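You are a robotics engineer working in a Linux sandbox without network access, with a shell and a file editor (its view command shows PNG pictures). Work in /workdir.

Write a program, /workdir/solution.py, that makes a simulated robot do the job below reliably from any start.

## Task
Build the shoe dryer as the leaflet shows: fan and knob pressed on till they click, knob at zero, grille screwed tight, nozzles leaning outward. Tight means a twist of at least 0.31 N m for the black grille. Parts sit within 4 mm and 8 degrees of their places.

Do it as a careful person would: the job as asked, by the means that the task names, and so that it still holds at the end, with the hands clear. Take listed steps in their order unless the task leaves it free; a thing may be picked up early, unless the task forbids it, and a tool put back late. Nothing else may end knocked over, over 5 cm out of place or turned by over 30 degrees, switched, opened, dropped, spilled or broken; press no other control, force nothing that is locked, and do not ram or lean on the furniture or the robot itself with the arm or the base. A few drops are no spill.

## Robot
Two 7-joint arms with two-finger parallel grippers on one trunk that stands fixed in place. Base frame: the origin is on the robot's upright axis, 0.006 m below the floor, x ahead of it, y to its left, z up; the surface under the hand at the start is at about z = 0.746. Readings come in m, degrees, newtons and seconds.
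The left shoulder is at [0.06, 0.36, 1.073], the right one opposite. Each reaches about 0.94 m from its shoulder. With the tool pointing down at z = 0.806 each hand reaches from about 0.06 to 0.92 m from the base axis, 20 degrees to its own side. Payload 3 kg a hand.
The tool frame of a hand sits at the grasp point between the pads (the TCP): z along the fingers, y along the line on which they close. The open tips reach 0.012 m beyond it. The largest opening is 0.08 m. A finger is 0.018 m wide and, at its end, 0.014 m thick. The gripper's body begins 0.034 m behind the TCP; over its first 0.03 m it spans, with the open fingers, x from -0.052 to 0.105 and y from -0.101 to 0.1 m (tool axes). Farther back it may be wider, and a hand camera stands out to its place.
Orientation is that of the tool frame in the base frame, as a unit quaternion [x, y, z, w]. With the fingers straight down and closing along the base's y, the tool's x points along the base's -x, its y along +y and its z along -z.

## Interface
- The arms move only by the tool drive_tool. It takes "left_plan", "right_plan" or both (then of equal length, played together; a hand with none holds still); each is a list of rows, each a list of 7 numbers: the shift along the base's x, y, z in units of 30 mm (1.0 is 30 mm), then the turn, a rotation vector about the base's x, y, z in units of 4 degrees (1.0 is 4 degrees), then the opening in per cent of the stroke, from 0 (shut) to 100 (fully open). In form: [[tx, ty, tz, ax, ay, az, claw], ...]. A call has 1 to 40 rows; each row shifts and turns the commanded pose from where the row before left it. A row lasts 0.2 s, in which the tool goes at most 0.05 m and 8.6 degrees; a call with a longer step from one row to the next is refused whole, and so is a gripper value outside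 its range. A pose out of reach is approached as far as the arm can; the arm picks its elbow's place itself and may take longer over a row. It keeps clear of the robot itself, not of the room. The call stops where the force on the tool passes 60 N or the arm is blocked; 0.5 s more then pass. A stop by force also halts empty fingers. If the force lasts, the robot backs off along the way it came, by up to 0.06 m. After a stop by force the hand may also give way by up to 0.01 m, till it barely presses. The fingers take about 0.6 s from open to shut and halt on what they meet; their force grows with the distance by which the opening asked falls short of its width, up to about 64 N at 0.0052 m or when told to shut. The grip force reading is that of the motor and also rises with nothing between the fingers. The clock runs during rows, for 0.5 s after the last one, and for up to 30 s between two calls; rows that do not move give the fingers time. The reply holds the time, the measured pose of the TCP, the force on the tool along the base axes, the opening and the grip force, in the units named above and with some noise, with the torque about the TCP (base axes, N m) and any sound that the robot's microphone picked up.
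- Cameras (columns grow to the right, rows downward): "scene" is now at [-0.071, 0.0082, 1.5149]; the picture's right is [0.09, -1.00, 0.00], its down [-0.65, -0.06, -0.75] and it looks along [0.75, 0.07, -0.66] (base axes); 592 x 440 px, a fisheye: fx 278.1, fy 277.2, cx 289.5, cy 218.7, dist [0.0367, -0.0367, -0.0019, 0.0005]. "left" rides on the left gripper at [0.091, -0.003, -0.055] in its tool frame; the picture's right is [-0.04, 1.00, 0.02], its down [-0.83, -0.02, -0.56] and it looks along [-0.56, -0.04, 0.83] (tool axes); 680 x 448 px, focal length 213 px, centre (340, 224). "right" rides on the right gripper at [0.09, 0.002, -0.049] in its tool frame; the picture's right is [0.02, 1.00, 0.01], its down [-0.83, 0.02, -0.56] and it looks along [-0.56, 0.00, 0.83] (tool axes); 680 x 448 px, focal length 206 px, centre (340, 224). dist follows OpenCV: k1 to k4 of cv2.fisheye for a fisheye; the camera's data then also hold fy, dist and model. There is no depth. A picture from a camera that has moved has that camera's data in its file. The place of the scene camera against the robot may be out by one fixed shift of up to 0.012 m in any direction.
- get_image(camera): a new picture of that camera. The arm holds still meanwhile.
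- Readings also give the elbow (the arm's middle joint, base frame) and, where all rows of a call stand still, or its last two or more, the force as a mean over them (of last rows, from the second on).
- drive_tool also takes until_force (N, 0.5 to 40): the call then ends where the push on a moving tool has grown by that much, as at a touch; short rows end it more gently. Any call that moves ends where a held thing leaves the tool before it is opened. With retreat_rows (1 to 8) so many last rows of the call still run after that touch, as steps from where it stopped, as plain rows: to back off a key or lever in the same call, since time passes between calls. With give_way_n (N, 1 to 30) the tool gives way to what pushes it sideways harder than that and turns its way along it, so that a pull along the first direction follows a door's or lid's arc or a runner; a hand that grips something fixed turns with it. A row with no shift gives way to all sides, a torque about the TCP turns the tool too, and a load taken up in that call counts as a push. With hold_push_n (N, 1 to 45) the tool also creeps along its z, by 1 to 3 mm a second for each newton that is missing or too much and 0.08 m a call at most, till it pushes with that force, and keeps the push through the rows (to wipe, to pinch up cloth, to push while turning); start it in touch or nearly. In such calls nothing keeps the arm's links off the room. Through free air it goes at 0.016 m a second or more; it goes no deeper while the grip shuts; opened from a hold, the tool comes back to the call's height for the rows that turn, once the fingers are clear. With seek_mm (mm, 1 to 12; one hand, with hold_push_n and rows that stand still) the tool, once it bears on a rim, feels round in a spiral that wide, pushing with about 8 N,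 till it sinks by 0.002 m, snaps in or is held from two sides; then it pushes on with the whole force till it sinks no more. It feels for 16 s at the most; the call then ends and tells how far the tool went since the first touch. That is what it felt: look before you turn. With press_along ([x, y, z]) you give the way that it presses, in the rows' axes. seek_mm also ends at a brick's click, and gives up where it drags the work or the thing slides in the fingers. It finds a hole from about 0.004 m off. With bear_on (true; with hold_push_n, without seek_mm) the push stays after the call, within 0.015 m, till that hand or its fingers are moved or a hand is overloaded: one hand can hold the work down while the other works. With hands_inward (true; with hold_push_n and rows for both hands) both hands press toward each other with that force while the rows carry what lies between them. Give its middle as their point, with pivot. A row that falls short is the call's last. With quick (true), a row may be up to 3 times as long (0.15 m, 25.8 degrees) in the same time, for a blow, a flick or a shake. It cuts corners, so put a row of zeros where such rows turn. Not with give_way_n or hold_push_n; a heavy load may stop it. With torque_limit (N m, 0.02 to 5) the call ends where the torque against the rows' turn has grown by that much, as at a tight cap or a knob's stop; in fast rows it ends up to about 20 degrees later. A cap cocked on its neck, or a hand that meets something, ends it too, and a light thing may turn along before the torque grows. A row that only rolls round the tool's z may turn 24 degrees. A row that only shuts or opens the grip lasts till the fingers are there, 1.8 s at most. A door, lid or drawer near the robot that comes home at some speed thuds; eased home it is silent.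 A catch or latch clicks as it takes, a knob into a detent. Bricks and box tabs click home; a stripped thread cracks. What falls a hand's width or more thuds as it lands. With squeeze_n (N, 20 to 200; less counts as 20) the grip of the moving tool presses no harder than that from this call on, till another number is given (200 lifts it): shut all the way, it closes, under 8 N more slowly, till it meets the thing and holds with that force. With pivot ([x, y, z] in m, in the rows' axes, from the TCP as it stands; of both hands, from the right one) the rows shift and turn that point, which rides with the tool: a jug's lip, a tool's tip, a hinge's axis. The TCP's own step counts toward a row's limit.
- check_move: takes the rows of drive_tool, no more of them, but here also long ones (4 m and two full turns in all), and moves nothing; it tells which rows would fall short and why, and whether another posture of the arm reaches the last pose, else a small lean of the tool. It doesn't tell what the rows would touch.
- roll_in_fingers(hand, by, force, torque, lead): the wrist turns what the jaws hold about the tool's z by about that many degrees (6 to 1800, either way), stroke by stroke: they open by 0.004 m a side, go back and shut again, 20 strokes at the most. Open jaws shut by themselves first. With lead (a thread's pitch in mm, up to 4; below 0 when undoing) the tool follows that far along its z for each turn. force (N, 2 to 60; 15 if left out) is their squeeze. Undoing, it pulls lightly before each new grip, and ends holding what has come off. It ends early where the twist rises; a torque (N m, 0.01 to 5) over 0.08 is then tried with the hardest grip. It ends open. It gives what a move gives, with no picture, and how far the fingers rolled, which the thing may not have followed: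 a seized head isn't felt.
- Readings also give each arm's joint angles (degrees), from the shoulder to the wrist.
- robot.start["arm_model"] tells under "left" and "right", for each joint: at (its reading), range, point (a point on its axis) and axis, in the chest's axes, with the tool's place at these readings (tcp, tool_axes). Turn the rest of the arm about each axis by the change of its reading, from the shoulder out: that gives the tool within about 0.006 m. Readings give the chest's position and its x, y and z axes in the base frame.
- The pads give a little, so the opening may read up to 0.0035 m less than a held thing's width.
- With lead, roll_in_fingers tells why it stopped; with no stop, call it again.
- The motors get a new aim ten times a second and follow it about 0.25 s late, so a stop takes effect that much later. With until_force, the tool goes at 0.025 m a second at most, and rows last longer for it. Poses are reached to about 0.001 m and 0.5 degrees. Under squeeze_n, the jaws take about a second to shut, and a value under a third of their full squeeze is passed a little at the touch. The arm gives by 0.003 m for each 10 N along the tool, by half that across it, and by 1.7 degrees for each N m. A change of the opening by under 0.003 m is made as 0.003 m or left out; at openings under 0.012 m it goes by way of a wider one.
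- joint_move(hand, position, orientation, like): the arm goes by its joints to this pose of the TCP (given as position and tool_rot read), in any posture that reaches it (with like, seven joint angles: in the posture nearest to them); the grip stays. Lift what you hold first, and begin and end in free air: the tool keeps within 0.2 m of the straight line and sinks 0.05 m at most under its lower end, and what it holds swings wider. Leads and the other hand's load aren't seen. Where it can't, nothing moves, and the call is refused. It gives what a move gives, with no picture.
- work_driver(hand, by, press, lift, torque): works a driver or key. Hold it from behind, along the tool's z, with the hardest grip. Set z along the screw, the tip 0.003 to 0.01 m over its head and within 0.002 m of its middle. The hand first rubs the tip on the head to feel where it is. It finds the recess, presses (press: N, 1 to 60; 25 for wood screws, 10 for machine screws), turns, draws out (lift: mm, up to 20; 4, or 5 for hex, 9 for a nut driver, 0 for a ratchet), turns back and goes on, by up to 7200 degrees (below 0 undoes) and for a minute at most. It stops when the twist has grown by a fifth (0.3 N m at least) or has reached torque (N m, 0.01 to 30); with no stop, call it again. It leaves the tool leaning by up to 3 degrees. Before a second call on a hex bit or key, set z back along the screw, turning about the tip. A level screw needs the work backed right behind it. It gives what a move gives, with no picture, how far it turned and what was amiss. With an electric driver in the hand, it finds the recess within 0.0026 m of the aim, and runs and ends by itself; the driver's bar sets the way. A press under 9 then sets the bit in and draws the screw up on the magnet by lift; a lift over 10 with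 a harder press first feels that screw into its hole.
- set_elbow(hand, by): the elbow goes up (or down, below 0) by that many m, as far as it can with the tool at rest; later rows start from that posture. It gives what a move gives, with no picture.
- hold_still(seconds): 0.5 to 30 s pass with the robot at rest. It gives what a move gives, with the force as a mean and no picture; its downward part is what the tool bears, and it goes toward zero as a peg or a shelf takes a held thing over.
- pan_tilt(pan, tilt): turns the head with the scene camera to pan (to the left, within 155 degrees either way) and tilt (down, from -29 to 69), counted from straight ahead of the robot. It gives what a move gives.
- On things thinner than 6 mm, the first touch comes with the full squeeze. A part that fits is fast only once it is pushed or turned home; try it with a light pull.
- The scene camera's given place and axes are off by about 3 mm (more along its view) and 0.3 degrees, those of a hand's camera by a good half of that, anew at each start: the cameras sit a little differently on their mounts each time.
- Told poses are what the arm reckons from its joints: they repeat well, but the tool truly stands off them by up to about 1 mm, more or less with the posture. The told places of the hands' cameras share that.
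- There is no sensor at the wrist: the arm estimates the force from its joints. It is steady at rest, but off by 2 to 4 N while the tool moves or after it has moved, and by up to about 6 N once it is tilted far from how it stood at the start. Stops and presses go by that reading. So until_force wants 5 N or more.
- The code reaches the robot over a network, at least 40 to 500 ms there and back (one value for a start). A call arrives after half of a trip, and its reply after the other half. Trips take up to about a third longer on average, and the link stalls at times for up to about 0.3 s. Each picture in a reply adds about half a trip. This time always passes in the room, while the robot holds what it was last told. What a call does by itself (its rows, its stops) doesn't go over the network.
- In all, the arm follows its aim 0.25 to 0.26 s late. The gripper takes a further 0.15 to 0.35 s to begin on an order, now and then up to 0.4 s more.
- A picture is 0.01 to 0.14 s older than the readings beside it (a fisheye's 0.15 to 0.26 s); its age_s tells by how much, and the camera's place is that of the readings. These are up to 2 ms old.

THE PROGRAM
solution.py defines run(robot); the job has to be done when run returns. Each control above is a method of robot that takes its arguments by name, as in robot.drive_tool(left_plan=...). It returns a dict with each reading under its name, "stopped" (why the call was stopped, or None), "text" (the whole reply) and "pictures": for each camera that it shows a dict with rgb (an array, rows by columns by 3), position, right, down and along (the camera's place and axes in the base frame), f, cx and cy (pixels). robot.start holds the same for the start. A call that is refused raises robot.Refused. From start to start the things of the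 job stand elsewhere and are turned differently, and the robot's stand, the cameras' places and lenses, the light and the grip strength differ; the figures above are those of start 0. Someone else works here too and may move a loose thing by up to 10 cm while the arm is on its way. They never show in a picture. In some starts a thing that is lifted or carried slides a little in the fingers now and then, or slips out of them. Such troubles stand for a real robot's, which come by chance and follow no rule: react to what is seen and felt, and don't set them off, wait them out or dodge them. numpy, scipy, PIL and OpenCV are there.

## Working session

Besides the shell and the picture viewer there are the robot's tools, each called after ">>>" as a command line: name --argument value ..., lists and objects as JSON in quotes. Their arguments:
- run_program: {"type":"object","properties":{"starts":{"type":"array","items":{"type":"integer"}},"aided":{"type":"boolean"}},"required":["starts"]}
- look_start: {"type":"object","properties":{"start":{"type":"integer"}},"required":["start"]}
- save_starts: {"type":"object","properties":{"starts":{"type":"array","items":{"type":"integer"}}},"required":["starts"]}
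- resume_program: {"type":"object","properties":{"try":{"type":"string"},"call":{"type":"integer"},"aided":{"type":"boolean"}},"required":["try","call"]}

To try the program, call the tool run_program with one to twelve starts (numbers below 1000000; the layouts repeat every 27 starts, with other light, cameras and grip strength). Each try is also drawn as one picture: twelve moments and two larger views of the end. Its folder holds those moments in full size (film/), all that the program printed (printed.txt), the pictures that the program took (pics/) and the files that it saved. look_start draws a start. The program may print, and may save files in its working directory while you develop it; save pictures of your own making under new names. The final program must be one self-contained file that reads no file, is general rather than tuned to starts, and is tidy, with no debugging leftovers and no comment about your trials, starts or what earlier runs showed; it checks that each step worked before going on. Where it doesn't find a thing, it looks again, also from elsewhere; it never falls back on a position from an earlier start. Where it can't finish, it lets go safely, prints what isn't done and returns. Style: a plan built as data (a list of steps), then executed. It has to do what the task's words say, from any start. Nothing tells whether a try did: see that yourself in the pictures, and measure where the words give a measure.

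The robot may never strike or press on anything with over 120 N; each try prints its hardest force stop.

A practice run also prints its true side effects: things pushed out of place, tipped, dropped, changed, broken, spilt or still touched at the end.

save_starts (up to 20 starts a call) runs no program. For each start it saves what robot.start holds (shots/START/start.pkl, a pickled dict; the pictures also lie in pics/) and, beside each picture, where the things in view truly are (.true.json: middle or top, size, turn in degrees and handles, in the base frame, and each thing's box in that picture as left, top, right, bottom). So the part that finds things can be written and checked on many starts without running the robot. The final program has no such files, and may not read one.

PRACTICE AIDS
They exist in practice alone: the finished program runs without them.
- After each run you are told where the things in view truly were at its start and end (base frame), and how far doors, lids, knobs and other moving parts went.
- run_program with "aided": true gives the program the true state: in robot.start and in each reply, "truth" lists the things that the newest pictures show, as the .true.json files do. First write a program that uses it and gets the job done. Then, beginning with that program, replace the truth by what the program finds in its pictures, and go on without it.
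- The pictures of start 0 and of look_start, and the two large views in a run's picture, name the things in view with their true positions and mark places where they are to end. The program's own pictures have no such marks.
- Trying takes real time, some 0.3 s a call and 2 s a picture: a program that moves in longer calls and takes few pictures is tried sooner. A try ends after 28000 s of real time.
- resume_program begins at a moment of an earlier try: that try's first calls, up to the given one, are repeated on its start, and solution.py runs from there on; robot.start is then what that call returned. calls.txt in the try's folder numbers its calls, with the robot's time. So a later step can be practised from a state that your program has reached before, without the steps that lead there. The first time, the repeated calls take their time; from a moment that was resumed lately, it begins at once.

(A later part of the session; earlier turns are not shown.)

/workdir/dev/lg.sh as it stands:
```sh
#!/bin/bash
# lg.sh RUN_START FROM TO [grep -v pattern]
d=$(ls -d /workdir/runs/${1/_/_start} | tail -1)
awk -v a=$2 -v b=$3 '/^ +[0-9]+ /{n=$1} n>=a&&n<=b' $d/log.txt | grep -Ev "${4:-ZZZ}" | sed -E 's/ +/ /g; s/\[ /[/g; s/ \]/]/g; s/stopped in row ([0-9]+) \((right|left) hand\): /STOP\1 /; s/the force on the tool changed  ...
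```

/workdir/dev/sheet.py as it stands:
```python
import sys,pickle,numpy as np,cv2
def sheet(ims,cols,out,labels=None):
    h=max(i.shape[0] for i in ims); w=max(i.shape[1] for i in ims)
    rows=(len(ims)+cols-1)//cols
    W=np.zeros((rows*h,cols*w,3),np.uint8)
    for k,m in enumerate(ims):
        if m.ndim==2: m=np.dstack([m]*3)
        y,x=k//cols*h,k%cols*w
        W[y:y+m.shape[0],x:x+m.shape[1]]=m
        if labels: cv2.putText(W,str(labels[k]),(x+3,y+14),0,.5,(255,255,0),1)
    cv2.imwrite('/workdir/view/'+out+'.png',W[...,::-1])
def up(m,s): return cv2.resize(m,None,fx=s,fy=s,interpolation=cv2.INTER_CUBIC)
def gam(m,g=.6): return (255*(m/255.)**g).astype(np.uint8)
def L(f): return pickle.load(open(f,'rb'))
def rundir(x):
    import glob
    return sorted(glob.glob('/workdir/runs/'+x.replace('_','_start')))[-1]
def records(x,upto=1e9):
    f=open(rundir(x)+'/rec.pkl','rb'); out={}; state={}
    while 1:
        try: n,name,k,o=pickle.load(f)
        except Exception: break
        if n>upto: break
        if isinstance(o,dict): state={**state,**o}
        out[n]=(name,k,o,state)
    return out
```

>>> run_program --starts '[3,7,11,15,16,17,18,20,21,13,22,6]' --aided true

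```text
start 3: the program ran to its end; ended at 824 s after 631 calls; force stops 0; side effects: none; picture: runs/036_start3/film.png
truly, at the start (base frame, m): shoe dryer base middle [0.67, 0.129, 0.776], turned -93.0 degrees; short black duct middle [0.673, -0.065, 0.782], turned 129.0 degrees; teal nozzle middle [0.793, 0.456, 0.793], turned -76.0 degrees; short black duct middle [0.769, -0.146, 0.782], turned -62.0 degrees; teal nozzle middle [0.727, 0.498, 0.793], turned 146.0 degrees; long white duct middle [0.816, -0.277, 0.803], turned 150.0 degrees; teal nozzle middle [0.796, 0.303, 0.793], turned -25.0 degrees; long white duct middle [0.797, -0.074, 0.811], turned -62.0 degrees; teal nozzle middle [0.72, 0.338, 0.793], turned -97.0 degrees; yellow charcoal cartridge middle [0.663, -0.117, 0.768], turned 157.0 degrees; yellow charcoal cartridge middle [0.53, -0.177, 0.768], turned -103.0 degrees; blue filter middle [0.531, 0.511, 0.749], turned -96.0 degrees; white fan wheel middle [0.581, -0.082, 0.757], turned -103.0 degrees; black grille middle [0.566, 0.359, 0.761], turned -150.0 degrees; orange timer knob middle [0.638, 0.503, 0.753], turned 98.0 degrees; duct board middle [0.646, -0.136, 0.747], turned -103.0 degrees
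truly, at the end (base frame, m): shoe dryer base middle [0.67, 0.129, 0.776], turned -93.0 degrees; short black duct middle [0.603, 0.213, 0.831], turned 87.0 degrees; teal nozzle middle [0.604, 0.226, 0.898], turned 86.0 degrees; short black duct middle [0.595, 0.052, 0.831], turned -93.0 degrees; teal nozzle middle [0.747, 0.219, 0.955], turned 87.0 degrees; long white duct middle [0.738, 0.044, 0.859], turned -93.0 degrees; teal nozzle middle [0.594, 0.04, 0.898], turned -93.0 degrees; long white duct middle [0.746, 0.206, 0.859], turned -93.0 degrees; teal nozzle middle [0.736, 0.031, 0.955], turned -93.0 degrees; yellow charcoal cartridge middle [0.666, 0.049, 0.785], turned 169.0 degrees; yellow charcoal cartridge middle [0.674, 0.21, 0.785], turned 23.0 degrees; blue filter middle [0.671, 0.128, 0.801], turned -133.0 degrees; black grille middle [0.67, 0.129, 0.81], turned 144.0 degrees; orange timer knob middle [0.592, 0.133, 0.802], turned -91.0 degrees
[631] The shoe dryer is built.
[631] time 823.6 cpu 75

start 7: the program ran to its end; ended at 1044 s after 727 calls; force stops 0; side effects: none; picture: runs/036_start7/film.png
truly, at the start (base frame, m): shoe dryer base middle [0.72, 0.126, 0.781], turned -91.0 degrees; short black duct middle [0.799, -0.099, 0.788], turned -37.0 degrees; teal nozzle middle [0.836, 0.488, 0.799], turned 69.0 degrees; short black duct middle [0.833, -0.28, 0.788], turned -52.0 degrees; teal nozzle middle [0.74, 0.487, 0.799], turned -127.0 degrees; long white duct middle [0.903, -0.079, 0.816], turned 132.0 degrees; teal nozzle middle [0.839, 0.331, 0.799], turned -91.0 degrees; long white duct middle [0.847, -0.194, 0.816], turned -92.0 degrees; teal nozzle middle [0.737, 0.343, 0.799], turned 2.0 degrees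; yellow charcoal cartridge middle [0.935, -0.31, 0.754], turned 7.0 degrees; yellow charcoal cartridge middle [0.702, -0.262, 0.773], turned -84.0 degrees; blue filter middle [0.603, 0.446, 0.757], turned 150.0 degrees; white fan wheel middle [0.719, -0.154, 0.762], turned -84.0 degrees; black grille middle [0.622, 0.327, 0.766], turned 59.0 degrees; orange timer knob middle [0.689, 0.392, 0.758], turned -180.0 degrees; duct board middle [0.8, -0.184, 0.751], turned -84.0 degrees
truly, at the end (base frame, m): shoe dryer base middle [0.719, 0.126, 0.781], turned -91.0 degrees; short black duct middle [0.647, 0.208, 0.837], turned -90.0 degrees; teal nozzle middle [0.791, 0.029, 0.963], turned -89.0 degrees; short black duct middle [0.645, 0.044, 0.837], turned -91.0 degrees; teal nozzle middle [0.793, 0.22, 0.963], turned 90.0 degrees; long white duct middle [0.791, 0.042, 0.866], turned 90.0 degrees; teal nozzle middle [0.646, 0.222, 0.906], turned 90.0 degrees; long white duct middle [0.792, 0.208, 0.866], turned 89.0 degrees; teal nozzle middle [0.645, 0.031, 0.906], turned -91.0 degrees; yellow charcoal cartridge middle [0.718, 0.043, 0.791], turned -121.0 degrees; yellow charcoal cartridge middle [0.72, 0.208, 0.791], turned -170.0 degrees; blue filter middle [0.719, 0.125, 0.806], turned 116.0 degrees; black grille middle [0.719, 0.126, 0.816], turned -80.0 degrees; orange timer knob middle [0.639, 0.126, 0.807], turned -92.0 degrees
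[281] first cartridge: the cartridge is not where it was
[727] The shoe dryer is built.
[727] time 1044.3 cpu 112

start 11: the program ran to its end; ended at 1360 s after 771 calls; force stops 0; side effects: none; picture: runs/036_start11/film.png
truly, at the start (base frame, m): shoe dryer base middle [0.634, 0.004, 0.781], turned -91.0 degrees; short black duct middle [0.722, -0.326, 0.787], turned -180.0 degrees; teal nozzle middle [0.812, 0.391, 0.798], turned 45.0 degrees; short black duct middle [0.669, -0.389, 0.787], turned 122.0 degrees; teal nozzle middle [0.741, 0.339, 0.799], turned 96.0 degrees; long white duct middle [0.828, -0.208, 0.808], turned 80.0 degrees; teal nozzle middle [0.832, 0.237, 0.799], turned -84.0 degrees; long white duct middle [0.787, -0.386, 0.815], turned -110.0 degrees; teal nozzle middle [0.754, 0.228, 0.799], turned -84.0 degrees; yellow charcoal cartridge middle [0.727, -0.405, 0.773], turned 149.0 degrees; yellow charcoal cartridge middle [0.556, -0.365, 0.773], turned -95.0 degrees; blue filter middle [0.578, 0.343, 0.757], turned -176.0 degrees; white fan wheel middle [0.593, -0.265, 0.763], turned -95.0 degrees; black grille middle [0.63, 0.213, 0.766], turned -56.0 degrees; orange timer knob middle [0.672, 0.326, 0.758], turned 112.0 degrees; duct board middle [0.663, -0.309, 0.752], turned -95.0 degrees
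truly, at the end (base frame, m): shoe dryer base middle [0.636, 0.001, 0.781], turned -93.0 degrees; short black duct middle [0.562, -0.075, 0.835], turned 87.0 degrees; teal nozzle middle [0.57, 0.097, 0.902], turned 87.0 degrees; short black duct middle [0.57, 0.084, 0.835], turned 87.0 degrees; teal nozzle middle [0.702, -0.095, 0.957], turned -92.0 degrees; long white duct middle [0.702, -0.082, 0.863], turned 88.0 degrees; teal nozzle middle [0.711, 0.09, 0.957], turned 88.0 degrees; long white duct middle [0.71, 0.077, 0.863], turned -92.0 degrees; teal nozzle middle [0.561, -0.088, 0.902], turned -93.0 degrees; yellow charcoal cartridge middle [0.632, -0.079, 0.79], turned 10.0 degrees; yellow charcoal cartridge middle [0.639, 0.081, 0.79], turned -31.0 degrees; blue filter middle [0.636, 0.001, 0.805], turned 162.0 degrees; black grille middle [0.636, 0.001, 0.814], turned 17.0 degrees; orange timer knob middle [0.559, 0.005, 0.806], turned -94.0 degrees
[444] first high nozzle: the nozzle is not where it was
[635] first low nozzle: the part is not yet off its peg
[771] The shoe dryer is built.
[771] time 1359.9 cpu 105

start 15: the program ran to its end; ended at 2471 s after 1576 calls; force stops 0; side effects: none; picture: runs/036_start15/film.png
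truly, at the start (base frame, m): shoe dryer base middle [0.675, 0.061, 0.78], turned -85.0 degrees; short black duct middle [0.801, -0.313, 0.787], turned -80.0 degrees; teal nozzle middle [0.734, 0.453, 0.798], turned 107.0 degrees; short black duct middle [0.754, -0.306, 0.787], turned 70.0 degrees; teal nozzle middle [0.665, 0.431, 0.798], turned 107.0 degrees; long white duct middle [0.815, -0.219, 0.816], turned 176.0 degrees; teal nozzle middle [0.768, 0.342, 0.798], turned -73.0 degrees; long white duct middle [0.747, -0.131, 0.816], turned 11.0 degrees; teal nozzle middle [0.685, 0.303, 0.798], turned 20.0 degrees; yellow charcoal cartridge middle [0.701, -0.295, 0.773], turned 97.0 degrees; yellow charcoal cartridge middle [0.592, -0.295, 0.773], turned -89.0 degrees; blue filter middle [0.533, 0.467, 0.756], turned 35.0 degrees; white fan wheel middle [0.618, -0.189, 0.762], turned -89.0 degrees; black grille middle [0.551, 0.252, 0.765], turned 39.0 degrees; orange timer knob middle [0.646, 0.338, 0.757], turned -145.0 degrees; duct board middle [0.695, -0.226, 0.751], turned -89.0 degrees
truly, at the end (base frame, m): shoe dryer base middle [0.675, 0.06, 0.78], turned -85.0 degrees; short black duct middle [0.595, 0.136, 0.837], turned -85.0 degrees; teal nozzle middle [0.74, 0.161, 0.963], turned 93.0 degrees; short black duct middle [0.609, -0.027, 0.837], turned 95.0 degrees; teal nozzle middle [0.61, -0.04, 0.905], turned -85.0 degrees; long white duct middle [0.74, 0.148, 0.866], turned 94.0 degrees; teal nozzle middle [0.755, -0.029, 0.963], turned -86.0 degrees; long white duct middle [0.754, -0.015, 0.866], turned 94.0 degrees; teal nozzle middle [0.272, 0.153, 0.79], turned -61.0 degrees; yellow charcoal cartridge middle [0.681, -0.022, 0.792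], turned 17.0 degrees; yellow charcoal cartridge middle [0.668, 0.143, 0.79], turned -7.0 degrees; blue filter middle [0.675, 0.06, 0.806], turned -9.0 degrees; black grille middle [0.675, 0.06, 0.815], turned 32.0 degrees; orange timer knob middle [0.595, 0.054, 0.807], turned -86.0 degrees
[406] second high nozzle: the nozzle is not where it was
[668] second low nozzle: the nozzle is not where it was
[683] second low nozzle: the left arm stopped: out of reach
[805] second low nozzle: the part is not to be seen
[879] second low nozzle: the nozzle is not where it was
[1007] second low nozzle: the part is not to be seen
[1124] second low nozzle: the part is not to be seen
[1240] second low nozzle: the part is not to be seen
[1350] second low nozzle: the part is not to be seen
[1461] second low nozzle: the part is not to be seen
[1571] second low nozzle: the part is not to be seen
[1576] Not done: second low nozzle
[1576] time 2471.3 cpu 232

start 16: the program ran to its end; ended at 1102 s after 779 calls; force stops 0; side effects: none; picture: runs/036_start16/film.png
truly, at the start (base frame, m): shoe dryer base middle [0.674, 0.245, 0.788], turned -83.0 degrees; short black duct middle [0.726, 0.0, 0.795], turned -156.0 degrees; teal nozzle middle [0.702, 0.643, 0.806], turned 43.0 degrees; short black duct middle [0.729, -0.086, 0.795], turned 12.0 degrees; teal nozzle middle [0.614, 0.613, 0.806], turned 28.0 degrees; long white duct middle [0.843, 0.012, 0.823], turned -108.0 degrees; teal nozzle middle [0.757, 0.504, 0.806], turned -73.0 degrees; long white duct middle [0.856, -0.073, 0.823], turned 54.0 degrees; teal nozzle middle [0.699, 0.459, 0.806], turned 105.0 degrees; yellow charcoal cartridge middle [0.782, -0.031, 0.781], turned -59.0 degrees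; yellow charcoal cartridge middle [0.624, -0.111, 0.781], turned -79.0 degrees; blue filter middle [0.44, 0.611, 0.761], turned -139.0 degrees; white fan wheel middle [0.631, -0.003, 0.77], turned -79.0 degrees; black grille middle [0.581, 0.422, 0.773], turned 168.0 degrees; orange timer knob middle [0.605, 0.554, 0.765], turned 32.0 degrees; nozzle board middle [0.629, 0.521, 0.759], turned -73.0 degrees
truly, at the end (base frame, m): shoe dryer base middle [0.598, 0.216, 0.788], turned -79.0 degrees; short black duct middle [0.542, 0.123, 0.844], turned 100.0 degrees; teal nozzle middle [0.651, 0.322, 0.968], turned 101.0 degrees; short black duct middle [0.513, 0.282, 0.844], turned -79.0 degrees; teal nozzle middle [0.686, 0.136, 0.968], turned -79.0 degrees; long white duct middle [0.654, 0.309, 0.872], turned 102.0 degrees; teal nozzle middle [0.51, 0.295, 0.912], turned 101.0 degrees; long white duct middle [0.684, 0.149, 0.872], turned 101.0 degrees; teal nozzle middle [0.545, 0.11, 0.912], turned -80.0 degrees; yellow charcoal cartridge middle [0.613, 0.135, 0.798], turned 25.0 degrees; yellow charcoal cartridge middle [0.583, 0.296, 0.798], turned -110.0 degrees; blue filter middle [0.599, 0.215, 0.813], turned 129.0 degrees; black grille middle [0.598, 0.216, 0.822], turned 179.0 degrees; orange timer knob middle [0.521, 0.201, 0.814], turned -79.0 degrees; nozzle board middle [0.629, 0.521, 0.759], turned -73.0 degrees
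[84] fan: the base is not where it was
[117] fan: the fan is not where it was
[151] fan: the fan is not where it was
[192] fan: the fan is not where it was
[779] The shoe dryer is built.
[779] time 1102.4 cpu 104

start 17: the program ran to its end; ended at 1298 s after 717 calls; force stops 0; side effects: none; picture: runs/036_start17/film.png
truly, at the start (base frame, m): shoe dryer base middle [0.7, 0.027, 0.778], turned -98.0 degrees; short black duct middle [0.858, -0.379, 0.753], turned -107.0 degrees; teal nozzle middle [0.842, 0.375, 0.796], turned 80.0 degrees; short black duct middle [0.813, -0.194, 0.784], turned -94.0 degrees; teal nozzle middle [0.771, 0.388, 0.796], turned 80.0 degrees; long white duct middle [0.788, -0.267, 0.812], turned 28.0 degrees; teal nozzle middle [0.822, 0.263, 0.796], turned -100.0 degrees; long white duct middle [0.724, -0.354, 0.812], turned 100.0 degrees; teal nozzle middle [0.751, 0.276, 0.796], turned -100.0 degrees; yellow charcoal cartridge middle [0.732, -0.296, 0.77], turned 36.0 degrees; yellow charcoal cartridge middle [0.562, -0.303, 0.77], turned -98.0 degrees; blue filter middle [0.696, 0.439, 0.755], turned 35.0 degrees; white fan wheel middle [0.604, -0.205, 0.76], turned -98.0 degrees; black grille middle [0.607, 0.243, 0.764], turned 42.0 degrees; orange timer knob middle [0.692, 0.361, 0.756], turned 33.0 degrees; duct board middle [0.673, -0.252, 0.749], turned -98.0 degrees
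truly, at the end (base frame, m): shoe dryer base middle [0.705, 0.024, 0.778], turned -99.0 degrees; short black duct middle [0.622, -0.044, 0.833], turned -99.0 degrees; teal nozzle middle [0.761, -0.079, 0.956], turned -97.0 degrees; short black duct middle [0.648, 0.115, 0.833], turned -99.0 degrees; teal nozzle middle [0.79, 0.105, 0.956], turned 80.0 degrees; long white duct middle [0.788, 0.092, 0.861], turned 82.0 degrees; teal nozzle middle [0.65, 0.127, 0.9], turned 81.0 degrees; long white duct middle [0.762, -0.066, 0.861], turned -99.0 degrees; teal nozzle middle [0.62, -0.056, 0.9], turned -99.0 degrees; yellow charcoal cartridge middle [0.692, -0.056, 0.787], turned -29.0 degrees; yellow charcoal cartridge middle [0.718, 0.104, 0.787], turned -118.0 degrees; blue filter middle [0.704, 0.024, 0.803], turned 78.0 degrees; black grille middle [0.705, 0.024, 0.812], turned 8.0 degrees; orange timer knob middle [0.629, 0.037, 0.804], turned -100.0 degrees
[247] knob: the knob is not where it was
[717] The shoe dryer is built.
[717] time 1297.7 cpu 100

start 18: the program ran to its end; ended at 1033 s after 612 calls; force stops 0; side effects: none; picture: runs/036_start18/film.png
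truly, at the start (base frame, m): shoe dryer base middle [0.617, 0.132, 0.781], turned 4.0 degrees; short black duct middle [0.886, -0.049, 0.755], turned 121.0 degrees; teal nozzle middle [0.848, 0.476, 0.798], turned -21.0 degrees; short black duct middle [0.69, -0.184, 0.787], turned -177.0 degrees; teal nozzle middle [0.772, 0.454, 0.798], turned 83.0 degrees; long white duct middle [0.75, -0.099, 0.816], turned -52.0 degrees; teal nozzle middle [0.827, 0.335, 0.798], turned -97.0 degrees; long white duct middle [0.808, -0.201, 0.816], turned -44.0 degrees; teal nozzle middle [0.758, 0.344, 0.798], turned -97.0 degrees; yellow charcoal cartridge middle [0.626, -0.24, 0.773], turned -93.0 degrees; yellow charcoal cartridge middle [0.565, -0.237, 0.773], turned -93.0 degrees; blue filter middle [0.583, 0.521, 0.754], turned -125.0 degrees; white fan wheel middle [0.599, -0.134, 0.762], turned -93.0 degrees; black grille middle [0.507, 0.383, 0.758], turned -14.0 degrees; orange timer knob middle [0.682, 0.429, 0.757], turned -77.0 degrees; duct board middle [0.673, -0.176, 0.751], turned -93.0 degrees
truly, at the end (base frame, m): shoe dryer base middle [0.617, 0.132, 0.781], turned 4.0 degrees; short black duct middle [0.704, 0.065, 0.837], turned 4.0 degrees; teal nozzle middle [0.518, 0.198, 0.962], turned -177.0 degrees; short black duct middle [0.541, 0.054, 0.837], turned -176.0 degrees; teal nozzle middle [0.708, 0.21, 0.962], turned 4.0 degrees; long white duct middle [0.695, 0.209, 0.865], turned 4.0 degrees; teal nozzle middle [0.528, 0.054, 0.905], turned -177.0 degrees; long white duct middle [0.531, 0.199, 0.865], turned 4.0 degrees; teal nozzle middle [0.717, 0.066, 0.905], turned 4.0 degrees; yellow charcoal cartridge middle [0.699, 0.137, 0.79],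 turned -155.0 degrees; yellow charcoal cartridge middle [0.536, 0.127, 0.79], turned -73.0 degrees; blue filter middle [0.617, 0.132, 0.806], turned -150.0 degrees; black grille middle [0.617, 0.132, 0.815], turned 13.0 degrees; orange timer knob middle [0.623, 0.053, 0.807], turned 4.0 degrees
[612] The shoe dryer is built.
[612] time 1032.9 cpu 81

start 20: the program ran to its end; ended at 1196 s after 673 calls; force stops 0; side effects: none; picture: runs/036_start20/film.png
truly, at the start (base frame, m): shoe dryer base middle [0.705, 0.091, 0.791], turned -90.0 degrees; short black duct middle [0.72, -0.147, 0.798], turned 95.0 degrees; teal nozzle middle [0.856, 0.483, 0.809], turned -111.0 degrees; short black duct middle [0.764, -0.272, 0.798], turned 19.0 degrees; teal nozzle middle [0.767, 0.445, 0.809], turned 89.0 degrees; long white duct middle [0.836, -0.165, 0.827], turned -132.0 degrees; teal nozzle middle [0.848, 0.308, 0.809], turned 44.0 degrees; long white duct middle [0.848, -0.268, 0.827], turned -75.0 degrees; teal nozzle middle [0.764, 0.329, 0.809], turned -91.0 degrees; yellow charcoal cartridge middle [0.91, -0.077, 0.775], turned 8.0 degrees; yellow charcoal cartridge middle [0.603, -0.258, 0.783], turned -90.0 degrees; blue filter middle [0.57, 0.502, 0.765], turned 24.0 degrees; white fan wheel middle [0.634, -0.148, 0.771], turned -90.0 degrees; black grille middle [0.578, 0.288, 0.773], turned 20.0 degrees; orange timer knob middle [0.697, 0.41, 0.766], turned -138.0 degrees; duct board middle [0.713, -0.189, 0.76], turned -90.0 degrees
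truly, at the end (base frame, m): shoe dryer base middle [0.705, 0.091, 0.791], turned -90.0 degrees; short black duct middle [0.63, 0.177, 0.849], turned 90.0 degrees; teal nozzle middle [0.629, -0.008, 0.921], turned -90.0 degrees; short black duct middle [0.629, 0.006, 0.849], turned 90.0 degrees; teal nozzle middle [0.781, 0.19, 0.98], turned 90.0 degrees; long white duct middle [0.781, 0.176, 0.879], turned -90.0 degrees; teal nozzle middle [0.78, -0.009, 0.98], turned -91.0 degrees; long white duct middle [0.78, 0.005, 0.879], turned -90.0 degrees; teal nozzle middle [0.63, 0.191, 0.921], turned 91.0 degrees; yellow charcoal cartridge middle [0.704, 0.004, 0.801], turned -101.0 degrees; yellow charcoal cartridge middle [0.705, 0.176, 0.801], turned -116.0 degrees; blue filter middle [0.705, 0.091, 0.817], turned -18.0 degrees; black grille middle [0.705, 0.091, 0.827], turned 108.0 degrees; orange timer knob middle [0.622, 0.091, 0.818], turned -91.0 degrees
[504] second high nozzle: the part has left the fingers
[673] The shoe dryer is built.
[673] time 1195.3 cpu 110

start 21: the program ran to its end; ended at 882 s after 592 calls; force stops 0; side effects: none; picture: runs/036_start21/film.png
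truly, at the start (base frame, m): shoe dryer base middle [0.648, 0.02, 0.771], turned -95.0 degrees; short black duct middle [0.705, -0.194, 0.778], turned 158.0 degrees; teal nozzle middle [0.791, 0.417, 0.789], turned -144.0 degrees; short black duct middle [0.681, -0.297, 0.778], turned -64.0 degrees; teal nozzle middle [0.717, 0.379, 0.789], turned 97.0 degrees; long white duct middle [0.663, -0.381, 0.807], turned -64.0 degrees; teal nozzle middle [0.801, 0.278, 0.789], turned -83.0 degrees; long white duct middle [0.865, -0.38, 0.746], turned -106.0 degrees; teal nozzle middle [0.735, 0.24, 0.789], turned 66.0 degrees; yellow charcoal cartridge middle [0.582, -0.336, 0.764], turned -96.0 degrees; yellow charcoal cartridge middle [0.521, -0.329, 0.764], turned -96.0 degrees; blue filter middle [0.546, 0.401, 0.748], turned 152.0 degrees; white fan wheel middle [0.56, -0.228, 0.753], turned -96.0 degrees; black grille middle [0.576, 0.222, 0.757], turned 126.0 degrees; orange timer knob middle [0.648, 0.337, 0.748], turned 33.0 degrees; duct board middle [0.632, -0.274, 0.742], turned -96.0 degrees
truly, at the end (base frame, m): shoe dryer base middle [0.646, 0.02, 0.771], turned -95.0 degrees; short black duct middle [0.705, -0.194, 0.778], turned 158.0 degrees; teal nozzle middle [0.791, 0.417, 0.789], turned -144.0 degrees; short black duct middle [0.681, -0.297, 0.778], turned -64.0 degrees; teal nozzle middle [0.338, -0.105, 0.781], turned 120.0 degrees; long white duct middle [0.745, -0.408, 0.752], turned 159.0 degrees; teal nozzle middle [0.801, 0.278, 0.789], turned -83.0 degrees; long white duct middle [0.725, 0.096, 0.856], turned 85.0 degrees; teal nozzle middle [0.735, 0.24, 0.789], turned 66.0 degrees; yellow charcoal cartridge middle [0.652, 0.102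, 0.781], turned -43.0 degrees; yellow charcoal cartridge middle [0.64, -0.06, 0.781], turned -35.0 degrees; blue filter middle [0.647, 0.021, 0.797], turned 123.0 degrees; black grille middle [0.646, 0.02, 0.806], turned 153.0 degrees; orange timer knob middle [0.568, 0.027, 0.798], turned -94.0 degrees
[434] second long duct: no hand can bring the part to its seat
[450] second long duct: no hand can bring the part to its seat
[467] second long duct: no hand can bring the part to its seat
[484] second long duct: no hand can bring the part to its seat
[501] second long duct: no hand can bring the part to its seat
[518] second long duct: no hand can bring the part to its seat
[534] second long duct: no hand can bring the part to its seat
[551] second long duct: no hand can bring the part to its seat
[569] second long duct: no hand can bring the part to its seat
[586] second long duct: no hand can bring the part to its seat
[592] Not done: second long duct, first high nozzle, second high nozzle, first short duct, second short duct, first low nozzle, second low nozzle
[592] time 882.0 cpu 152

start 13: the program ran to its end; ended at 989 s after 710 calls; force stops 0; side effects: none; picture: runs/036_start13/film.png
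truly, at the start (base frame, m): shoe dryer base middle [0.635, 0.095, 0.783], turned -179.0 degrees; short black duct middle [0.908, -0.302, 0.757], turned 76.0 degrees; teal nozzle middle [0.815, 0.457, 0.801], turned 56.0 degrees; short black duct middle [0.834, -0.099, 0.789], turned -67.0 degrees; teal nozzle middle [0.705, 0.468, 0.801], turned 20.0 degrees; long white duct middle [0.717, -0.161, 0.818], turned 159.0 degrees; teal nozzle middle [0.797, 0.304, 0.801], turned -87.0 degrees; long white duct middle [0.785, -0.205, 0.818], turned -69.0 degrees; teal nozzle middle [0.724, 0.3, 0.801], turned -87.0 degrees; yellow charcoal cartridge middle [0.715, -0.275, 0.775], turned 100.0 degrees; yellow charcoal cartridge middle [0.598, -0.239, 0.775], turned -93.0 degrees; blue filter middle [0.592, 0.469, 0.759], turned -173.0 degrees; white fan wheel middle [0.632, -0.135, 0.764], turned -93.0 degrees; black grille middle [0.564, 0.272, 0.768], turned 77.0 degrees; orange timer knob middle [0.629, 0.393, 0.76], turned -114.0 degrees; nozzle board middle [0.678, 0.355, 0.754], turned -87.0 degrees
truly, at the end (base frame, m): shoe dryer base middle [0.635, 0.095, 0.783], turned -179.0 degrees; short black duct middle [0.552, 0.166, 0.839], turned -180.0 degrees; teal nozzle middle [0.731, 0.023, 0.964], turned 1.0 degrees; short black duct middle [0.716, 0.168, 0.839], turned 1.0 degrees; teal nozzle middle [0.54, 0.021, 0.964], turned -179.0 degrees; long white duct middle [0.717, 0.023, 0.868], turned -180.0 degrees; teal nozzle middle [0.539, 0.166, 0.907], turned 179.0 degrees; long white duct middle [0.553, 0.022, 0.868], turned 0.0 degrees; teal nozzle middle [0.73, 0.168, 0.907], turned 2.0 degrees; yellow charcoal cartridge middle [0.716, 0.096, 0.792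], turned 64.0 degrees; yellow charcoal cartridge middle [0.553, 0.094, 0.794], turned -88.0 degrees; blue filter middle [0.635, 0.094, 0.808], turned 144.0 degrees; black grille middle [0.635, 0.095, 0.817], turned 75.0 degrees; orange timer knob middle [0.634, 0.174, 0.809], turned 178.0 degrees
[710] The shoe dryer is built.
[710] time 988.5 cpu 92

start 22: the program ran to its end; ended at 981 s after 672 calls; force stops 0; side effects: none; picture: runs/036_start22/film.png
truly, at the start (base frame, m): shoe dryer base middle [0.726, 0.034, 0.774], turned -76.0 degrees; short black duct middle [0.941, -0.265, 0.781], turned -93.0 degrees; teal nozzle middle [0.692, 0.447, 0.792], turned 111.0 degrees; short black duct middle [0.853, -0.306, 0.781], turned -156.0 degrees; teal nozzle middle [0.593, 0.387, 0.792], turned 148.0 degrees; long white duct middle [0.9, -0.166, 0.809], turned 60.0 degrees; teal nozzle middle [0.781, 0.305, 0.792], turned -64.0 degrees; long white duct middle [0.857, -0.121, 0.809], turned 65.0 degrees; teal nozzle middle [0.711, 0.27, 0.792], turned -64.0 degrees; yellow charcoal cartridge middle [0.819, -0.257, 0.766], turned -99.0 degrees; yellow charcoal cartridge middle [0.719, -0.327, 0.766], turned -71.0 degrees; blue filter middle [0.459, 0.342, 0.75], turned 128.0 degrees; white fan wheel middle [0.711, -0.219, 0.755], turned -71.0 degrees; black grille middle [0.505, 0.182, 0.757], turned 129.0 degrees; orange timer knob middle [0.663, 0.236, 0.751], turned 87.0 degrees; nozzle board middle [0.644, 0.299, 0.745], turned -64.0 degrees
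truly, at the end (base frame, m): shoe dryer base middle [0.681, 0.023, 0.774], turned -75.0 degrees; short black duct middle [0.632, -0.074, 0.83], turned 105.0 degrees; teal nozzle middle [0.726, 0.133, 0.955], turned 105.0 degrees; short black duct middle [0.591, 0.083, 0.83], turned -75.0 degrees; teal nozzle middle [0.587, 0.095, 0.898], turned 106.0 degrees; long white duct middle [0.772, -0.037, 0.858], turned 105.0 degrees; teal nozzle middle [0.775, -0.051, 0.955], turned -75.0 degrees; long white duct middle [0.73, 0.12, 0.858], turned 105.0 degrees; teal nozzle middle [0.636, -0.087, 0.898], turned -75.0 degrees; yellow charcoal cartridge middle [0.702, -0.056, 0.783], turned -93.0 degrees; yellow charcoal cartridge middle [0.661, 0.102, 0.784], turned 29.0 degrees; blue filter middle [0.681, 0.023, 0.799], turned 107.0 degrees; black grille middle [0.681, 0.023, 0.808], turned 1.0 degrees; orange timer knob middle [0.605, 0.003, 0.8], turned -76.0 degrees
[105] fan: the fan is not where it was
[672] The shoe dryer is built.
[672] time 980.9 cpu 97

start 6: the program ran to its end; ended at 1056 s after 758 calls; force stops 0; side effects: none; picture: runs/036_start6/film.png
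truly, at the start (base frame, m): shoe dryer base middle [0.735, 0.123, 0.789], turned -93.0 degrees; short black duct middle [0.737, -0.129, 0.795], turned 76.0 degrees; teal nozzle middle [0.863, 0.474, 0.806], turned 99.0 degrees; short black duct middle [0.749, -0.196, 0.795], turned 0.0 degrees; teal nozzle middle [0.798, 0.509, 0.806], turned 35.0 degrees; long white duct middle [0.837, -0.206, 0.824], turned 15.0 degrees; teal nozzle middle [0.88, 0.37, 0.806], turned -81.0 degrees; long white duct middle [0.783, -0.105, 0.824], turned -109.0 degrees; teal nozzle middle [0.776, 0.337, 0.806], turned 84.0 degrees; yellow charcoal cartridge middle [0.748, -0.283, 0.781], turned 51.0 degrees; yellow charcoal cartridge middle [0.609, -0.247, 0.781], turned -96.0 degrees; blue filter middle [0.647, 0.469, 0.764], turned -140.0 degrees; white fan wheel middle [0.649, -0.146, 0.77], turned -96.0 degrees; black grille middle [0.637, 0.332, 0.773], turned -36.0 degrees; orange timer knob middle [0.741, 0.422, 0.765], turned 116.0 degrees; duct board middle [0.72, -0.192, 0.759], turned -96.0 degrees
truly, at the end (base frame, m): shoe dryer base middle [0.734, 0.122, 0.789], turned -93.0 degrees; short black duct middle [0.657, 0.044, 0.845], turned 87.0 degrees; teal nozzle middle [0.668, 0.221, 0.913], turned 87.0 degrees; short black duct middle [0.667, 0.208, 0.845], turned -93.0 degrees; teal nozzle middle [0.657, 0.031, 0.913], turned -93.0 degrees; long white duct middle [0.802, 0.037, 0.873], turned 87.0 degrees; teal nozzle middle [0.801, 0.024, 0.97], turned -93.0 degrees; long white duct middle [0.811, 0.2, 0.873], turned -93.0 degrees; teal nozzle middle [0.812, 0.213, 0.97], turned 87.0 degrees; yellow charcoal cartridge middle [0.73, 0.041, 0.798], turned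 73.0 degrees; yellow charcoal cartridge middle [0.739, 0.205, 0.798], turned -96.0 degrees; blue filter middle [0.735, 0.122, 0.814], turned -176.0 degrees; black grille middle [0.734, 0.122, 0.823], turned -8.0 degrees; orange timer knob middle [0.655, 0.127, 0.815], turned -92.0 degrees
[365] first cartridge: the cartridge is not where it was
[758] The shoe dryer is built.
[758] time 1056.2 cpu 125
```

```bash
cd /workdir/dev; grep -E "ROUTE|!!|== STEP|search nozzle" ../runs/036_start15/log.txt | cut -c1-170 | sed -n 1,200p | awk '!/search nozzle None/' | tail -42
```

```text
  ROUTE short duct [ 754.8 -305.9  786.8] pick right g111 lean0 insert right g111 lean0
== STEP first low nozzle 0 call 617 t 954.4 cpu 90
  ROUTE nozzle [664.9 428.2 798.4] pick left g16 lean0 insert left g16 lean0
== STEP second low nozzle 0 call 663 t 1057.4 cpu 92
  ROUTE nozzle [297.6  95.5 829.1] pick left g566 lean67 insert left g566 lean39
!! second low nozzle: the nozzle is not where it was
== STEP second low nozzle 1 call 668 t 1075.4 cpu 102
!! second low nozzle: the left arm stopped: out of reach
== STEP second low nozzle 2 call 683 t 1099.8 cpu 103
      search nozzle (array([270.9, 153. , 791.4]), 'err [-1.1  0.   1.4] yaw 0 tilt 0.0/0')
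      search nozzle (array([279.4, 134.4, 801.6]), 'err [  7.4 -18.6  11.6] yaw -6 tilt 0.0/0')
      search nozzle (array([271.3, 154. , 791.7]), 'err [-0.7  1.   1.7] yaw 1 tilt 0.0/0')
!! second low nozzle: the part is not to be seen
== STEP second low nozzle 3 call 805 t 1296.6 cpu 119
      search nozzle (array([293.2, 105.7, 808.3]), 'err [ 21.2 -47.3  18.3] yaw 173 tilt 121.3/0')
  ROUTE nozzle [293.2 105.7 808.3] pick left g214 lean69 hand_over right g16 lean88 insert right g16 lean0
!! second low nozzle: the nozzle is not where it was
== STEP second low nozzle 4 call 879 t 1411.0 cpu 133
      search nozzle (array([270.8, 153.3, 791.4]), 'err [-1.2  0.3  1.4] yaw 0 tilt 0.0/0')
      search nozzle (array([287.4, 105.3, 821.8]), 'err [ 15.4 -47.7  31.8] yaw -82 tilt 87.0/0')
      search nozzle (array([271.7, 153.9, 792.6]), 'err [-0.3  0.9  2.6] yaw 2 tilt 0.0/0')
!! second low nozzle: the part is not to be seen
== STEP second low nozzle 5 call 1007 t 1600.4 cpu 150
      search nozzle (array([287. , 107.7, 820.8]), 'err [ 15.  -45.3  30.8] yaw -81 tilt 87.0/0')
      search nozzle (array([271.7, 154.2, 792.3]), 'err [-0.3  1.2  2.3] yaw 2 tilt 0.0/0')
!! second low nozzle: the part is not to be seen
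== STEP second low nozzle 6 call 1124 t 1776.5 cpu 165
      search nozzle (array([271.7, 153.8, 792.1]), 'err [-0.3  0.8  2.1] yaw 1 tilt 0.0/0')
!! second low nozzle: the part is not to be seen
== STEP second low nozzle 7 call 1240 t 1951.2 cpu 182
      search nozzle (array([271.8, 154.7, 793.1]), 'err [-0.2  1.7  3.1] yaw 1 tilt 0.0/0')
!! second low nozzle: the part is not to be seen
== STEP second low nozzle 8 call 1350 t 2121.0 cpu 198
      search nozzle (array([281. , 122.2, 782.4]), 'err [  9.  -30.8  -7.6] yaw -27 tilt 43.6/0')
      search nozzle (array([271.5, 154. , 792.3]), 'err [-0.5  1.   2.3] yaw 0 tilt 0.0/0')
!! second low nozzle: the part is not to be seen
== STEP second low nozzle 9 call 1461 t 2289.2 cpu 216
      search nozzle (array([284.7, 107.2, 826.6]), 'err [ 12.7 -45.8  36.6] yaw -90 tilt 76.3/0')
      search nozzle (array([271.5, 154.2, 792.8]), 'err [-0.5  1.2  2.8] yaw 1 tilt 0.0/0')
!! second low nozzle: the part is not to be seen
!! Not done: second low nozzle
!! time 2471.3 cpu 232
```

```bash
cd /workdir/dev; grep -E "ROUTE|!!|== STEP|search long" ../runs/036_start21/log.txt | cut -c1-190 | head -32; echo; W=170 ./lg.sh 036_16 74 225 "fly/|img|straighten|raise_elbow|travel/" | head -70
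```

```text
== STEP fan 0 call 0 t 0 cpu 0
      search long duct (array([ 865.1, -378.6,  744.6]), 'err [ 0.1  1.4 -1.4] yaw 0 tilt 90.0/90')
      search long duct (array([914.6, 166.4, 747.4]), 'err [ 49.6 546.4   1.4] yaw 50 tilt 89.5/90')
  ROUTE fan [ 559.6 -228.   753. ] pick left g93 lean0 insert left g93 lean0
== STEP filter 0 call 129 t 199.0 cpu 53
  ROUTE filter [545.9 400.9 748.2] pick left g53 lean10 insert left g53 lean10
== STEP grille 0 call 151 t 222.9 cpu 55
  ROUTE grille [576.2 222.2 755.8] pick left g9 lean0 insert left g9 lean0
== STEP knob 0 call 207 t 323.9 cpu 58
  ROUTE nozzle [717.  378.  789.6] pick left g203 lean35 set_down left g203 lean35
  ROUTE knob [647.7 337.1 748.1] pick left g341 lean0 insert left g341 lean0
== STEP first cartridge 0 call 292 t 430.8 cpu 69
  ROUTE cartridge [ 582.4 -335.5  763.3] pick right g94 lean0 insert right g94 lean0
== STEP second cartridge 0 call 334 t 469.9 cpu 71
  ROUTE cartridge [ 520.8 -329.3  763.7] pick right g283 lean0 insert right g283 lean0
== STEP first long duct 0 call 375 t 508.6 cpu 72
  ROUTE long duct [ 865.1 -378.6  744.6] pick right g724 lean15 set_down right g724 lean75
  ROUTE long duct [410.4  40.9 798.9] pick left g142 lean0 insert left g142 lean0
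== STEP second long duct 0 call 434 t 593.8 cpu 91
!! second long duct: no hand can bring the part to its seat
== STEP second long duct 1 call 434 t 593.8 cpu 97
!! second long duct: no hand can bring the part to its seat
== STEP second long duct 2 call 450 t 621.1 cpu 103
!! second long duct: no hand can bring the part to its seat
== STEP second long duct 3 call 467 t 651.8 cpu 109
!! second long duct: no hand can bring the part to its seat
== STEP second long duct 4 call 484 t 682.1 cpu 115
!! second long duct: no hand can bring the part to its seat
== STEP second long duct 5 call 501 t 712.5 cpu 121
!! second long duct: no hand can bring the part to its seat
== STEP second long duct 6 call 518 t 744.2 cpu 127
!! second long duct: no hand can bring the part to its seat

 follow fan 0.38 [0.1 -0.1 -0.2 0. -0.1 0.4] err [0.2 0.5 -0.6] yaw 3 tilt 0.2/0 
 76 t125 L take_hold/close_on/grip 1 [0. 0. 0.] -> [631.1 -2.5 783.7] F [1.4 -1.3 -0.4] Tz 0.03 w15.3 E69
 held fan 0.57 0.57 [-0. 0.4 0. -0.1 -0. 0.2] err [-0.6 0.7 -0.6] yaw 3 tilt 0.3/0
 78 t127 L lifts_alone/reach/drive 3 [-0. -0.1 17.] -> [631.1 -2.7 800.7] F [1. -3. -1.2] Tz -0.01 w15.3 E68
 held fan 0.56 0.58 [0.1 -0.3 0.1 -0. -0. 0.2] err [-0.9 0.6 0.] yaw 3 tilt 0.3/0
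 LOAD 0.9 stays 0.39 fan free foot 7.9 [('duc', 19)]
 held fan 0.45 0.57 [1. -0. 0.2 0.2 6.1 -1.] err [-0.2 -0.1 -0.9] yaw 3 tilt 6.2/6
 follow base 0.1 [0. 0. 0. 0. 0. 0.] err [75.4 29.7 0.9] yaw -4 tilt 0.1/0 LOST
!! fan: the base is not where it was
== STEP fan 1 call 84 t 132.6 cpu 40
 88 t142 L let_go/lower/drive 9 [0.1 0.1 -41.1] until_force=6 -> [406.7 209.2 788.9] F [0.9 -0.8 -1.4] Tz -0.1 w16.0 E21 STOP6 force
 short 22.9
 89 t143 L release/lift_off/grip 1 [0. 0. 0.] -> [406.8 209.2 788.8] F [1. -0.7 -1.5] Tz -0.07 w26.2 E21
 90 t144 L lift_off/back_out/drive 3 [0.1 0.1 33.3] -> [406.1 209.8 821.8] F [0.7 0.3 -1.2] Tz -0.04 w26.2 E11
 follow base 0.07 [0. 0. 0. 0. 0. 0.] err [75.4 29.7 0.9] yaw -4 tilt 0.1/0 LOST
 search base (array([597.9, 215.8, 789.2]), 'err [-0.1 0.8 1.2] yaw -1 tilt 0.0/0')
 ROUTE fan [404.7 209. 774.4] pick right g8 lean0 insert right g8 lean0
 follow fan 0.02 [0. 0. 0. 0. 0. 0.] err [66.7 -377. -301.6] yaw 6 tilt 0.3/27 LOST
!! fan: the fan is not where it was
== STEP fan 2 call 117 t 196.3 cpu 48
 follow base 0.44 [-0.3 -0.5 -0.2 -0. -0. 0.2] err [-0.4 0.3 1.] yaw -0 tilt 0.0/0 
 follow fan 0.03 [0. 0. 0. 0. 0. 0.] err [-165.3 179. -234.6] yaw 10 tilt 0.3/15 LOST
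 search fan None
 follow base 0.64 [0. 0.3 -0. -0. -0. -0.1] err [-0.4 0.5 1.] yaw -0 tilt 0.0/0 
 follow grille 0.38 [0.4 -0.1 -0.4 0.2 -0. -0.4] err [0.4 -0.1 -1.7] yaw -0 tilt 0.2/0 
 search fan (array([468.6, 452.5, 784.2]), 'err [-164.4 259.5 -223.8] yaw 2 tilt 47.0/15')
 ROUTE fan [468.6 452.5 784.2] pick left g76 lean47 insert left g76 lean0
 follow fan 0.18 [0. 0. 0. 0. 0. 0.] err [3.6 0.5 -53.8] yaw -11 tilt 47.0/73 LOST
!! fan: the fan is not where it was
== STEP fan 3 call 151 t 247.8 cpu 56
 follow filter 0.81 [-0.6 -0.6 0.2 -0. -0. 0.2] err [-0.1 -0.1 1.4] yaw -0 tilt 7.1/7 
 follow knob 0.68 [-0.4 -0.5 0.1 0. 0. -0.3] err [-0.2 -0.1 -0.5] yaw -2 tilt 0.0/0 
 follow grille 0.37 [-0.3 -0.2 0.6 -0. -0.1 0.6] err [0. -0.3 -1.2] yaw 0 tilt 0.2/0 
 follow fan 0.02 [0. 0. 0. 0. 0. 0.] err [54.6 34.5 -223.8] yaw -7 tilt 47.0/15 LOST
 search fan None
 follow base 0.64 [0.2 0.1 0.4 0. -0. -0.] err [-0.2 0.7 1.4] yaw -1 tilt 0.0/0 
 follow grille 0.4 [0.4 -0. 0.5 -0.1 0. -0.4] err [0.4 -0.3 -0.7] yaw 0 tilt 0.2/0 
 search fan None
 follow long duct 0.63 [0.5 0.4 0.2 0.1 0. -0.3] err [0.8 0.1 0.4] yaw 0 tilt 0.2/0 
 follow long duct 0.62 [0.1 -0. -0. 0. -0.1 -0.4] err [0.1 0.8 -0.5] yaw -1 tilt 0.1/0 
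 follow short duct 0.54 [0.3 0.1 -0.1 -0. 0.1 -1.9] err [0.5 0.5 -0.8] yaw -2 tilt 0.1/0 
 follow short duct 0.52 [-0.2 -0.3 -0.5 0. -0. -1.2] err [-0.5 -0. -0.8] yaw -1 tilt 0.0/0 
 follow cartridge 0.78 [-0.4 -0.2 -0.2 -0. -0. 0.2] err [-1.2 0.2 -1.4] yaw 0 tilt 0.0/0 
 follow cartridge 0.71 [0.2 -0.3 -0.2 0. -0. -0.2] err [0.1 0.6 -1.4] yaw 0 tilt 0.0/0 
 search fan (array([487.3, 214.7, 823.]), 'err [56.3 -102.3 61.] yaw -6 tilt 0.0/0')
 ROUTE fan [487.3 214.7 823.] pick right g127 lean0 insert right g127 lean0
 follow fan 0.04 [0. 0. 0. 0. 0. 0.] err [56.3 -102.3 61.] yaw -6 tilt 0.0/0 LOST
!! fan: the fan is not where it was
== STEP fan 4 call 192 t 315.5 cpu 66
 follow base 0.56 [-0.1 -0.2 -0.2 -0. -0. 0.] err [-0.3 0.4 1.2] yaw -0 tilt 0.0/0 
 follow fan 0.06 [0. 0. 0. 0. 0. 0.] err [56.3 -102.3 61.] yaw -6 tilt 0.0/0 LOST
 search fan (array([431. , 316.7, 762.1]), 'err [0. -0.3 0.1] yaw 3 tilt 0.0/0')
 ROUTE fan [431. 316.7 762.1] pick right g92 lean10 insert right g92 lean10
 follow fan 0.52 [-0. 0.3 -0.1 -0. -0. -0.] err [-0. 0. -0.] yaw 3 tilt 0.0/0 
 224 t361 R approach/reach/drive 1 [-0. 0.2 -17.2] -> [429.2 317.1 794.2] F [-0.2 -1.9 2.8] Tz -0.03 w25.5 E36
 225 t363 R approach/lower/drive 4 [0.2 -0. -18.1] until_force=6 -> [430.1 316.3 775.7] F [1.7 0.9 0.8] Tz 0.08 w25.5 E35
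 short -0.2
```

```bash
cd /workdir/dev; W=150 ./lg.sh 036_21 0 75 "fly/|straighten|raise_elbow|travel/" | head -50; cat v.py; W=150 ./lg.sh 036_21 434 467 "fly/|straighten|raise_elbow|travel/"
```

```text
== STEP fan 0 call 0 t 0 cpu 0
 1 t1 L survey/overview/drive 1 [0. 0. 7.6] -> [567.3 185.3 1099.6] F [0.3 0.7 -0.1] Tz -0.05 w80.0 E2
 2 t2 R survey/overview/drive 2 [0. 0. 54.] -> [483.3 -279.8 1100.] F [1.5 -1. -1.3] Tz 0.21 w80.0 E11
 5 img left survey/overview/look
 6 img right survey/overview/look
 search base (array([647.7, 20.3, 772.1]), 'err [-0.3 0.3 1.1] yaw 0 tilt 0.0/0')
 search leaflet (array([888.5, 237.4, 860.4]), '')
 15 img left survey/look_at/look
 18 img left survey/look_at/look
 22 img left survey/look_at/look
 25 img left survey/look_at/look
 28 img left survey/look_at/look
 31 img left survey/look_at/look
 43 img right survey/look_at/look
 46 img right survey/look_at/look
 50 img right survey/look_at/look
 53 img right survey/look_at/look
 56 img right survey/look_at/look
 59 img right survey/look_at/look
 search nozzle (array([716.7, 378.2, 789.3]), 'err [-0.3 -0.8 0.3] yaw 0 tilt 0.0/0')
 search nozzle (array([734.5, 238.9, 789.5]), 'err [-0.5 -1.1 0.5] yaw 1 tilt 0.0/0')
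 search nozzle (array([790.9, 417.5, 789.1]), 'err [-0.1 0.5 0.1] yaw -0 tilt 0.0/0')
 search nozzle None
 search filter (array([545.5, 401. , 747.8]), 'err [-0.5 0. -0.2] yaw -0 tilt 0.0/0')
 search knob (array([647.6, 337.2, 748.1]), 'err [-0.4 0.2 0.1] yaw -1 tilt 0.0/0')
 search fan (array([560. , -227.6, 753.3]), 'err [0. 0.4 0.3] yaw 3 tilt 0.0/0')
 search long duct (array([865.1, -378.6, 744.6]), 'err [0.1 1.4 -1.4] yaw 0 tilt 90.0/90')
 search long duct (array([914.6, 166.4, 747.4]), 'err [49.6 546.4 1.4] yaw 50 tilt 89.5/90')
 search grille (array([576. , 222.2, 755.4]), 'err [0. 0.2 -1.6] yaw 0 tilt 0.0/0')
 search short duct (array([704.7, -193.2, 777.9]), 'err [-0.3 0.8 -0.1] yaw 0 tilt 0.0/0')
 search short duct (array([680.9, -296.9, 778.7]), 'err [-0.1 0.1 0.7] yaw -1 tilt 0.0/0')
 search cartridge (array([520.8, -328.9, 763.7]), 'err [-0.2 0.1 -0.3] yaw 0 tilt 0.0/0')
 search cartridge (array([582.7, -335.1, 763.4]), 'err [0.7 0.9 -0.6] yaw 0 tilt 0.0/0')
 SURVEY scale 0.9519 table 732.5 [-1.1 0.2 2.4 -0. -0. -0.1] [2.5 -0.4 -2. 0.1 -0.1 -0.1] ['nozzle']
 69 img left look_around/look_at/look
 72 img left look_around/look_at/look
 75 img left look_around/look_at/look
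 follow base 0.69 [0.2 -0.1 0. -0. -0. -0.1] err [0. 0.4 2.] yaw 0 tilt 0.0/0 
 search nozzle None
"""v.py RUN CALL... : contact sheet of pictures; -z crop zoom"""
import sys,glob,cv2,numpy as np
from sheet import *
a=sys.argv[1:]; z='-z' in a; a=[x for x in a if x!='-z']; ims=[]; lab=[]
for x in a:
    if '_' in x: R=records(x); continue
    name,k,o,_=R[int(x)]; m=gam(np.asarray(o['pictures'][k['camera']]['rgb']),.75)
    ims.append(up(m[130:370,200:480],2) if z else m); lab.append(x)
sheet(ims,min(len(ims),3 if z else 2),'a',lab)
 434 img left gauge/watch/look
 follow base 0.71 [0. 0. 0.1 -0. -0. -0.] err [0.7 0.3 1.7] yaw 0 tilt 0.0/0 
 follow long duct 0.75 [0.1 -0.2 0.4 0.1 0.1 0.3] err [0.5 -0.1 0.4] yaw 1 tilt 0.1/180 
 gauge 0.4
== STEP second long duct 0 call 434 t 593.8 cpu 91
!! second long duct: no hand can bring the part to its seat
== STEP second long duct 1 call 434 t 593.8 cpu 97
 446 img left look_around/look_at/look
 448 img left look_around/look_at/look
 450 img left look_around/look_at/look
 follow nozzle 0.57 [-0. -0.2 0.4 -0.1 0. 0.2] err [-0.4 -1. 1.2] yaw 0 tilt 0.4/0 
 follow long duct None [0. 0. 0. 0. 0. 0.] err [189.6 70.4 -108.6] yaw 39 tilt 89.5/180 
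 follow nozzle 0.55 [-0. 1. 0.7 0.4 -0.1 -0.8] err [0.7 0.2 0.9] yaw -1 tilt 0.4/0 
!! second long duct: no hand can bring the part to its seat
== STEP second long duct 2 call 450 t 621.1 cpu 103
 463 img left look_around/look_at/look
 465 img left look_around/look_at/look
 467 img left look_around/look_at/look
 follow nozzle 0.53 [-0.2 0.1 0.1 -0.3 0. -0.2] err [-0.5 -0.7 1.2] yaw 0 tilt 0.6/0 
 follow long duct None [0. 0. 0. 0. 0. 0.] err [189.6 70.4 -108.6] yaw 39 tilt 89.5/180 
 follow nozzle 0.6 [0.3 0.4 -0.1 0.2 0.1 -0.4] err [0.9 0.4 0.8] yaw -1 tilt 0.6/0 
!! second long duct: no hand can bring the part to its seat
== STEP second long duct 3 call 467 t 651.8 cpu 109
```

```bash
cd /workdir/dev; python3 v.py 036_21 15 28 53 56 59 6
```

```text
(no output)
```

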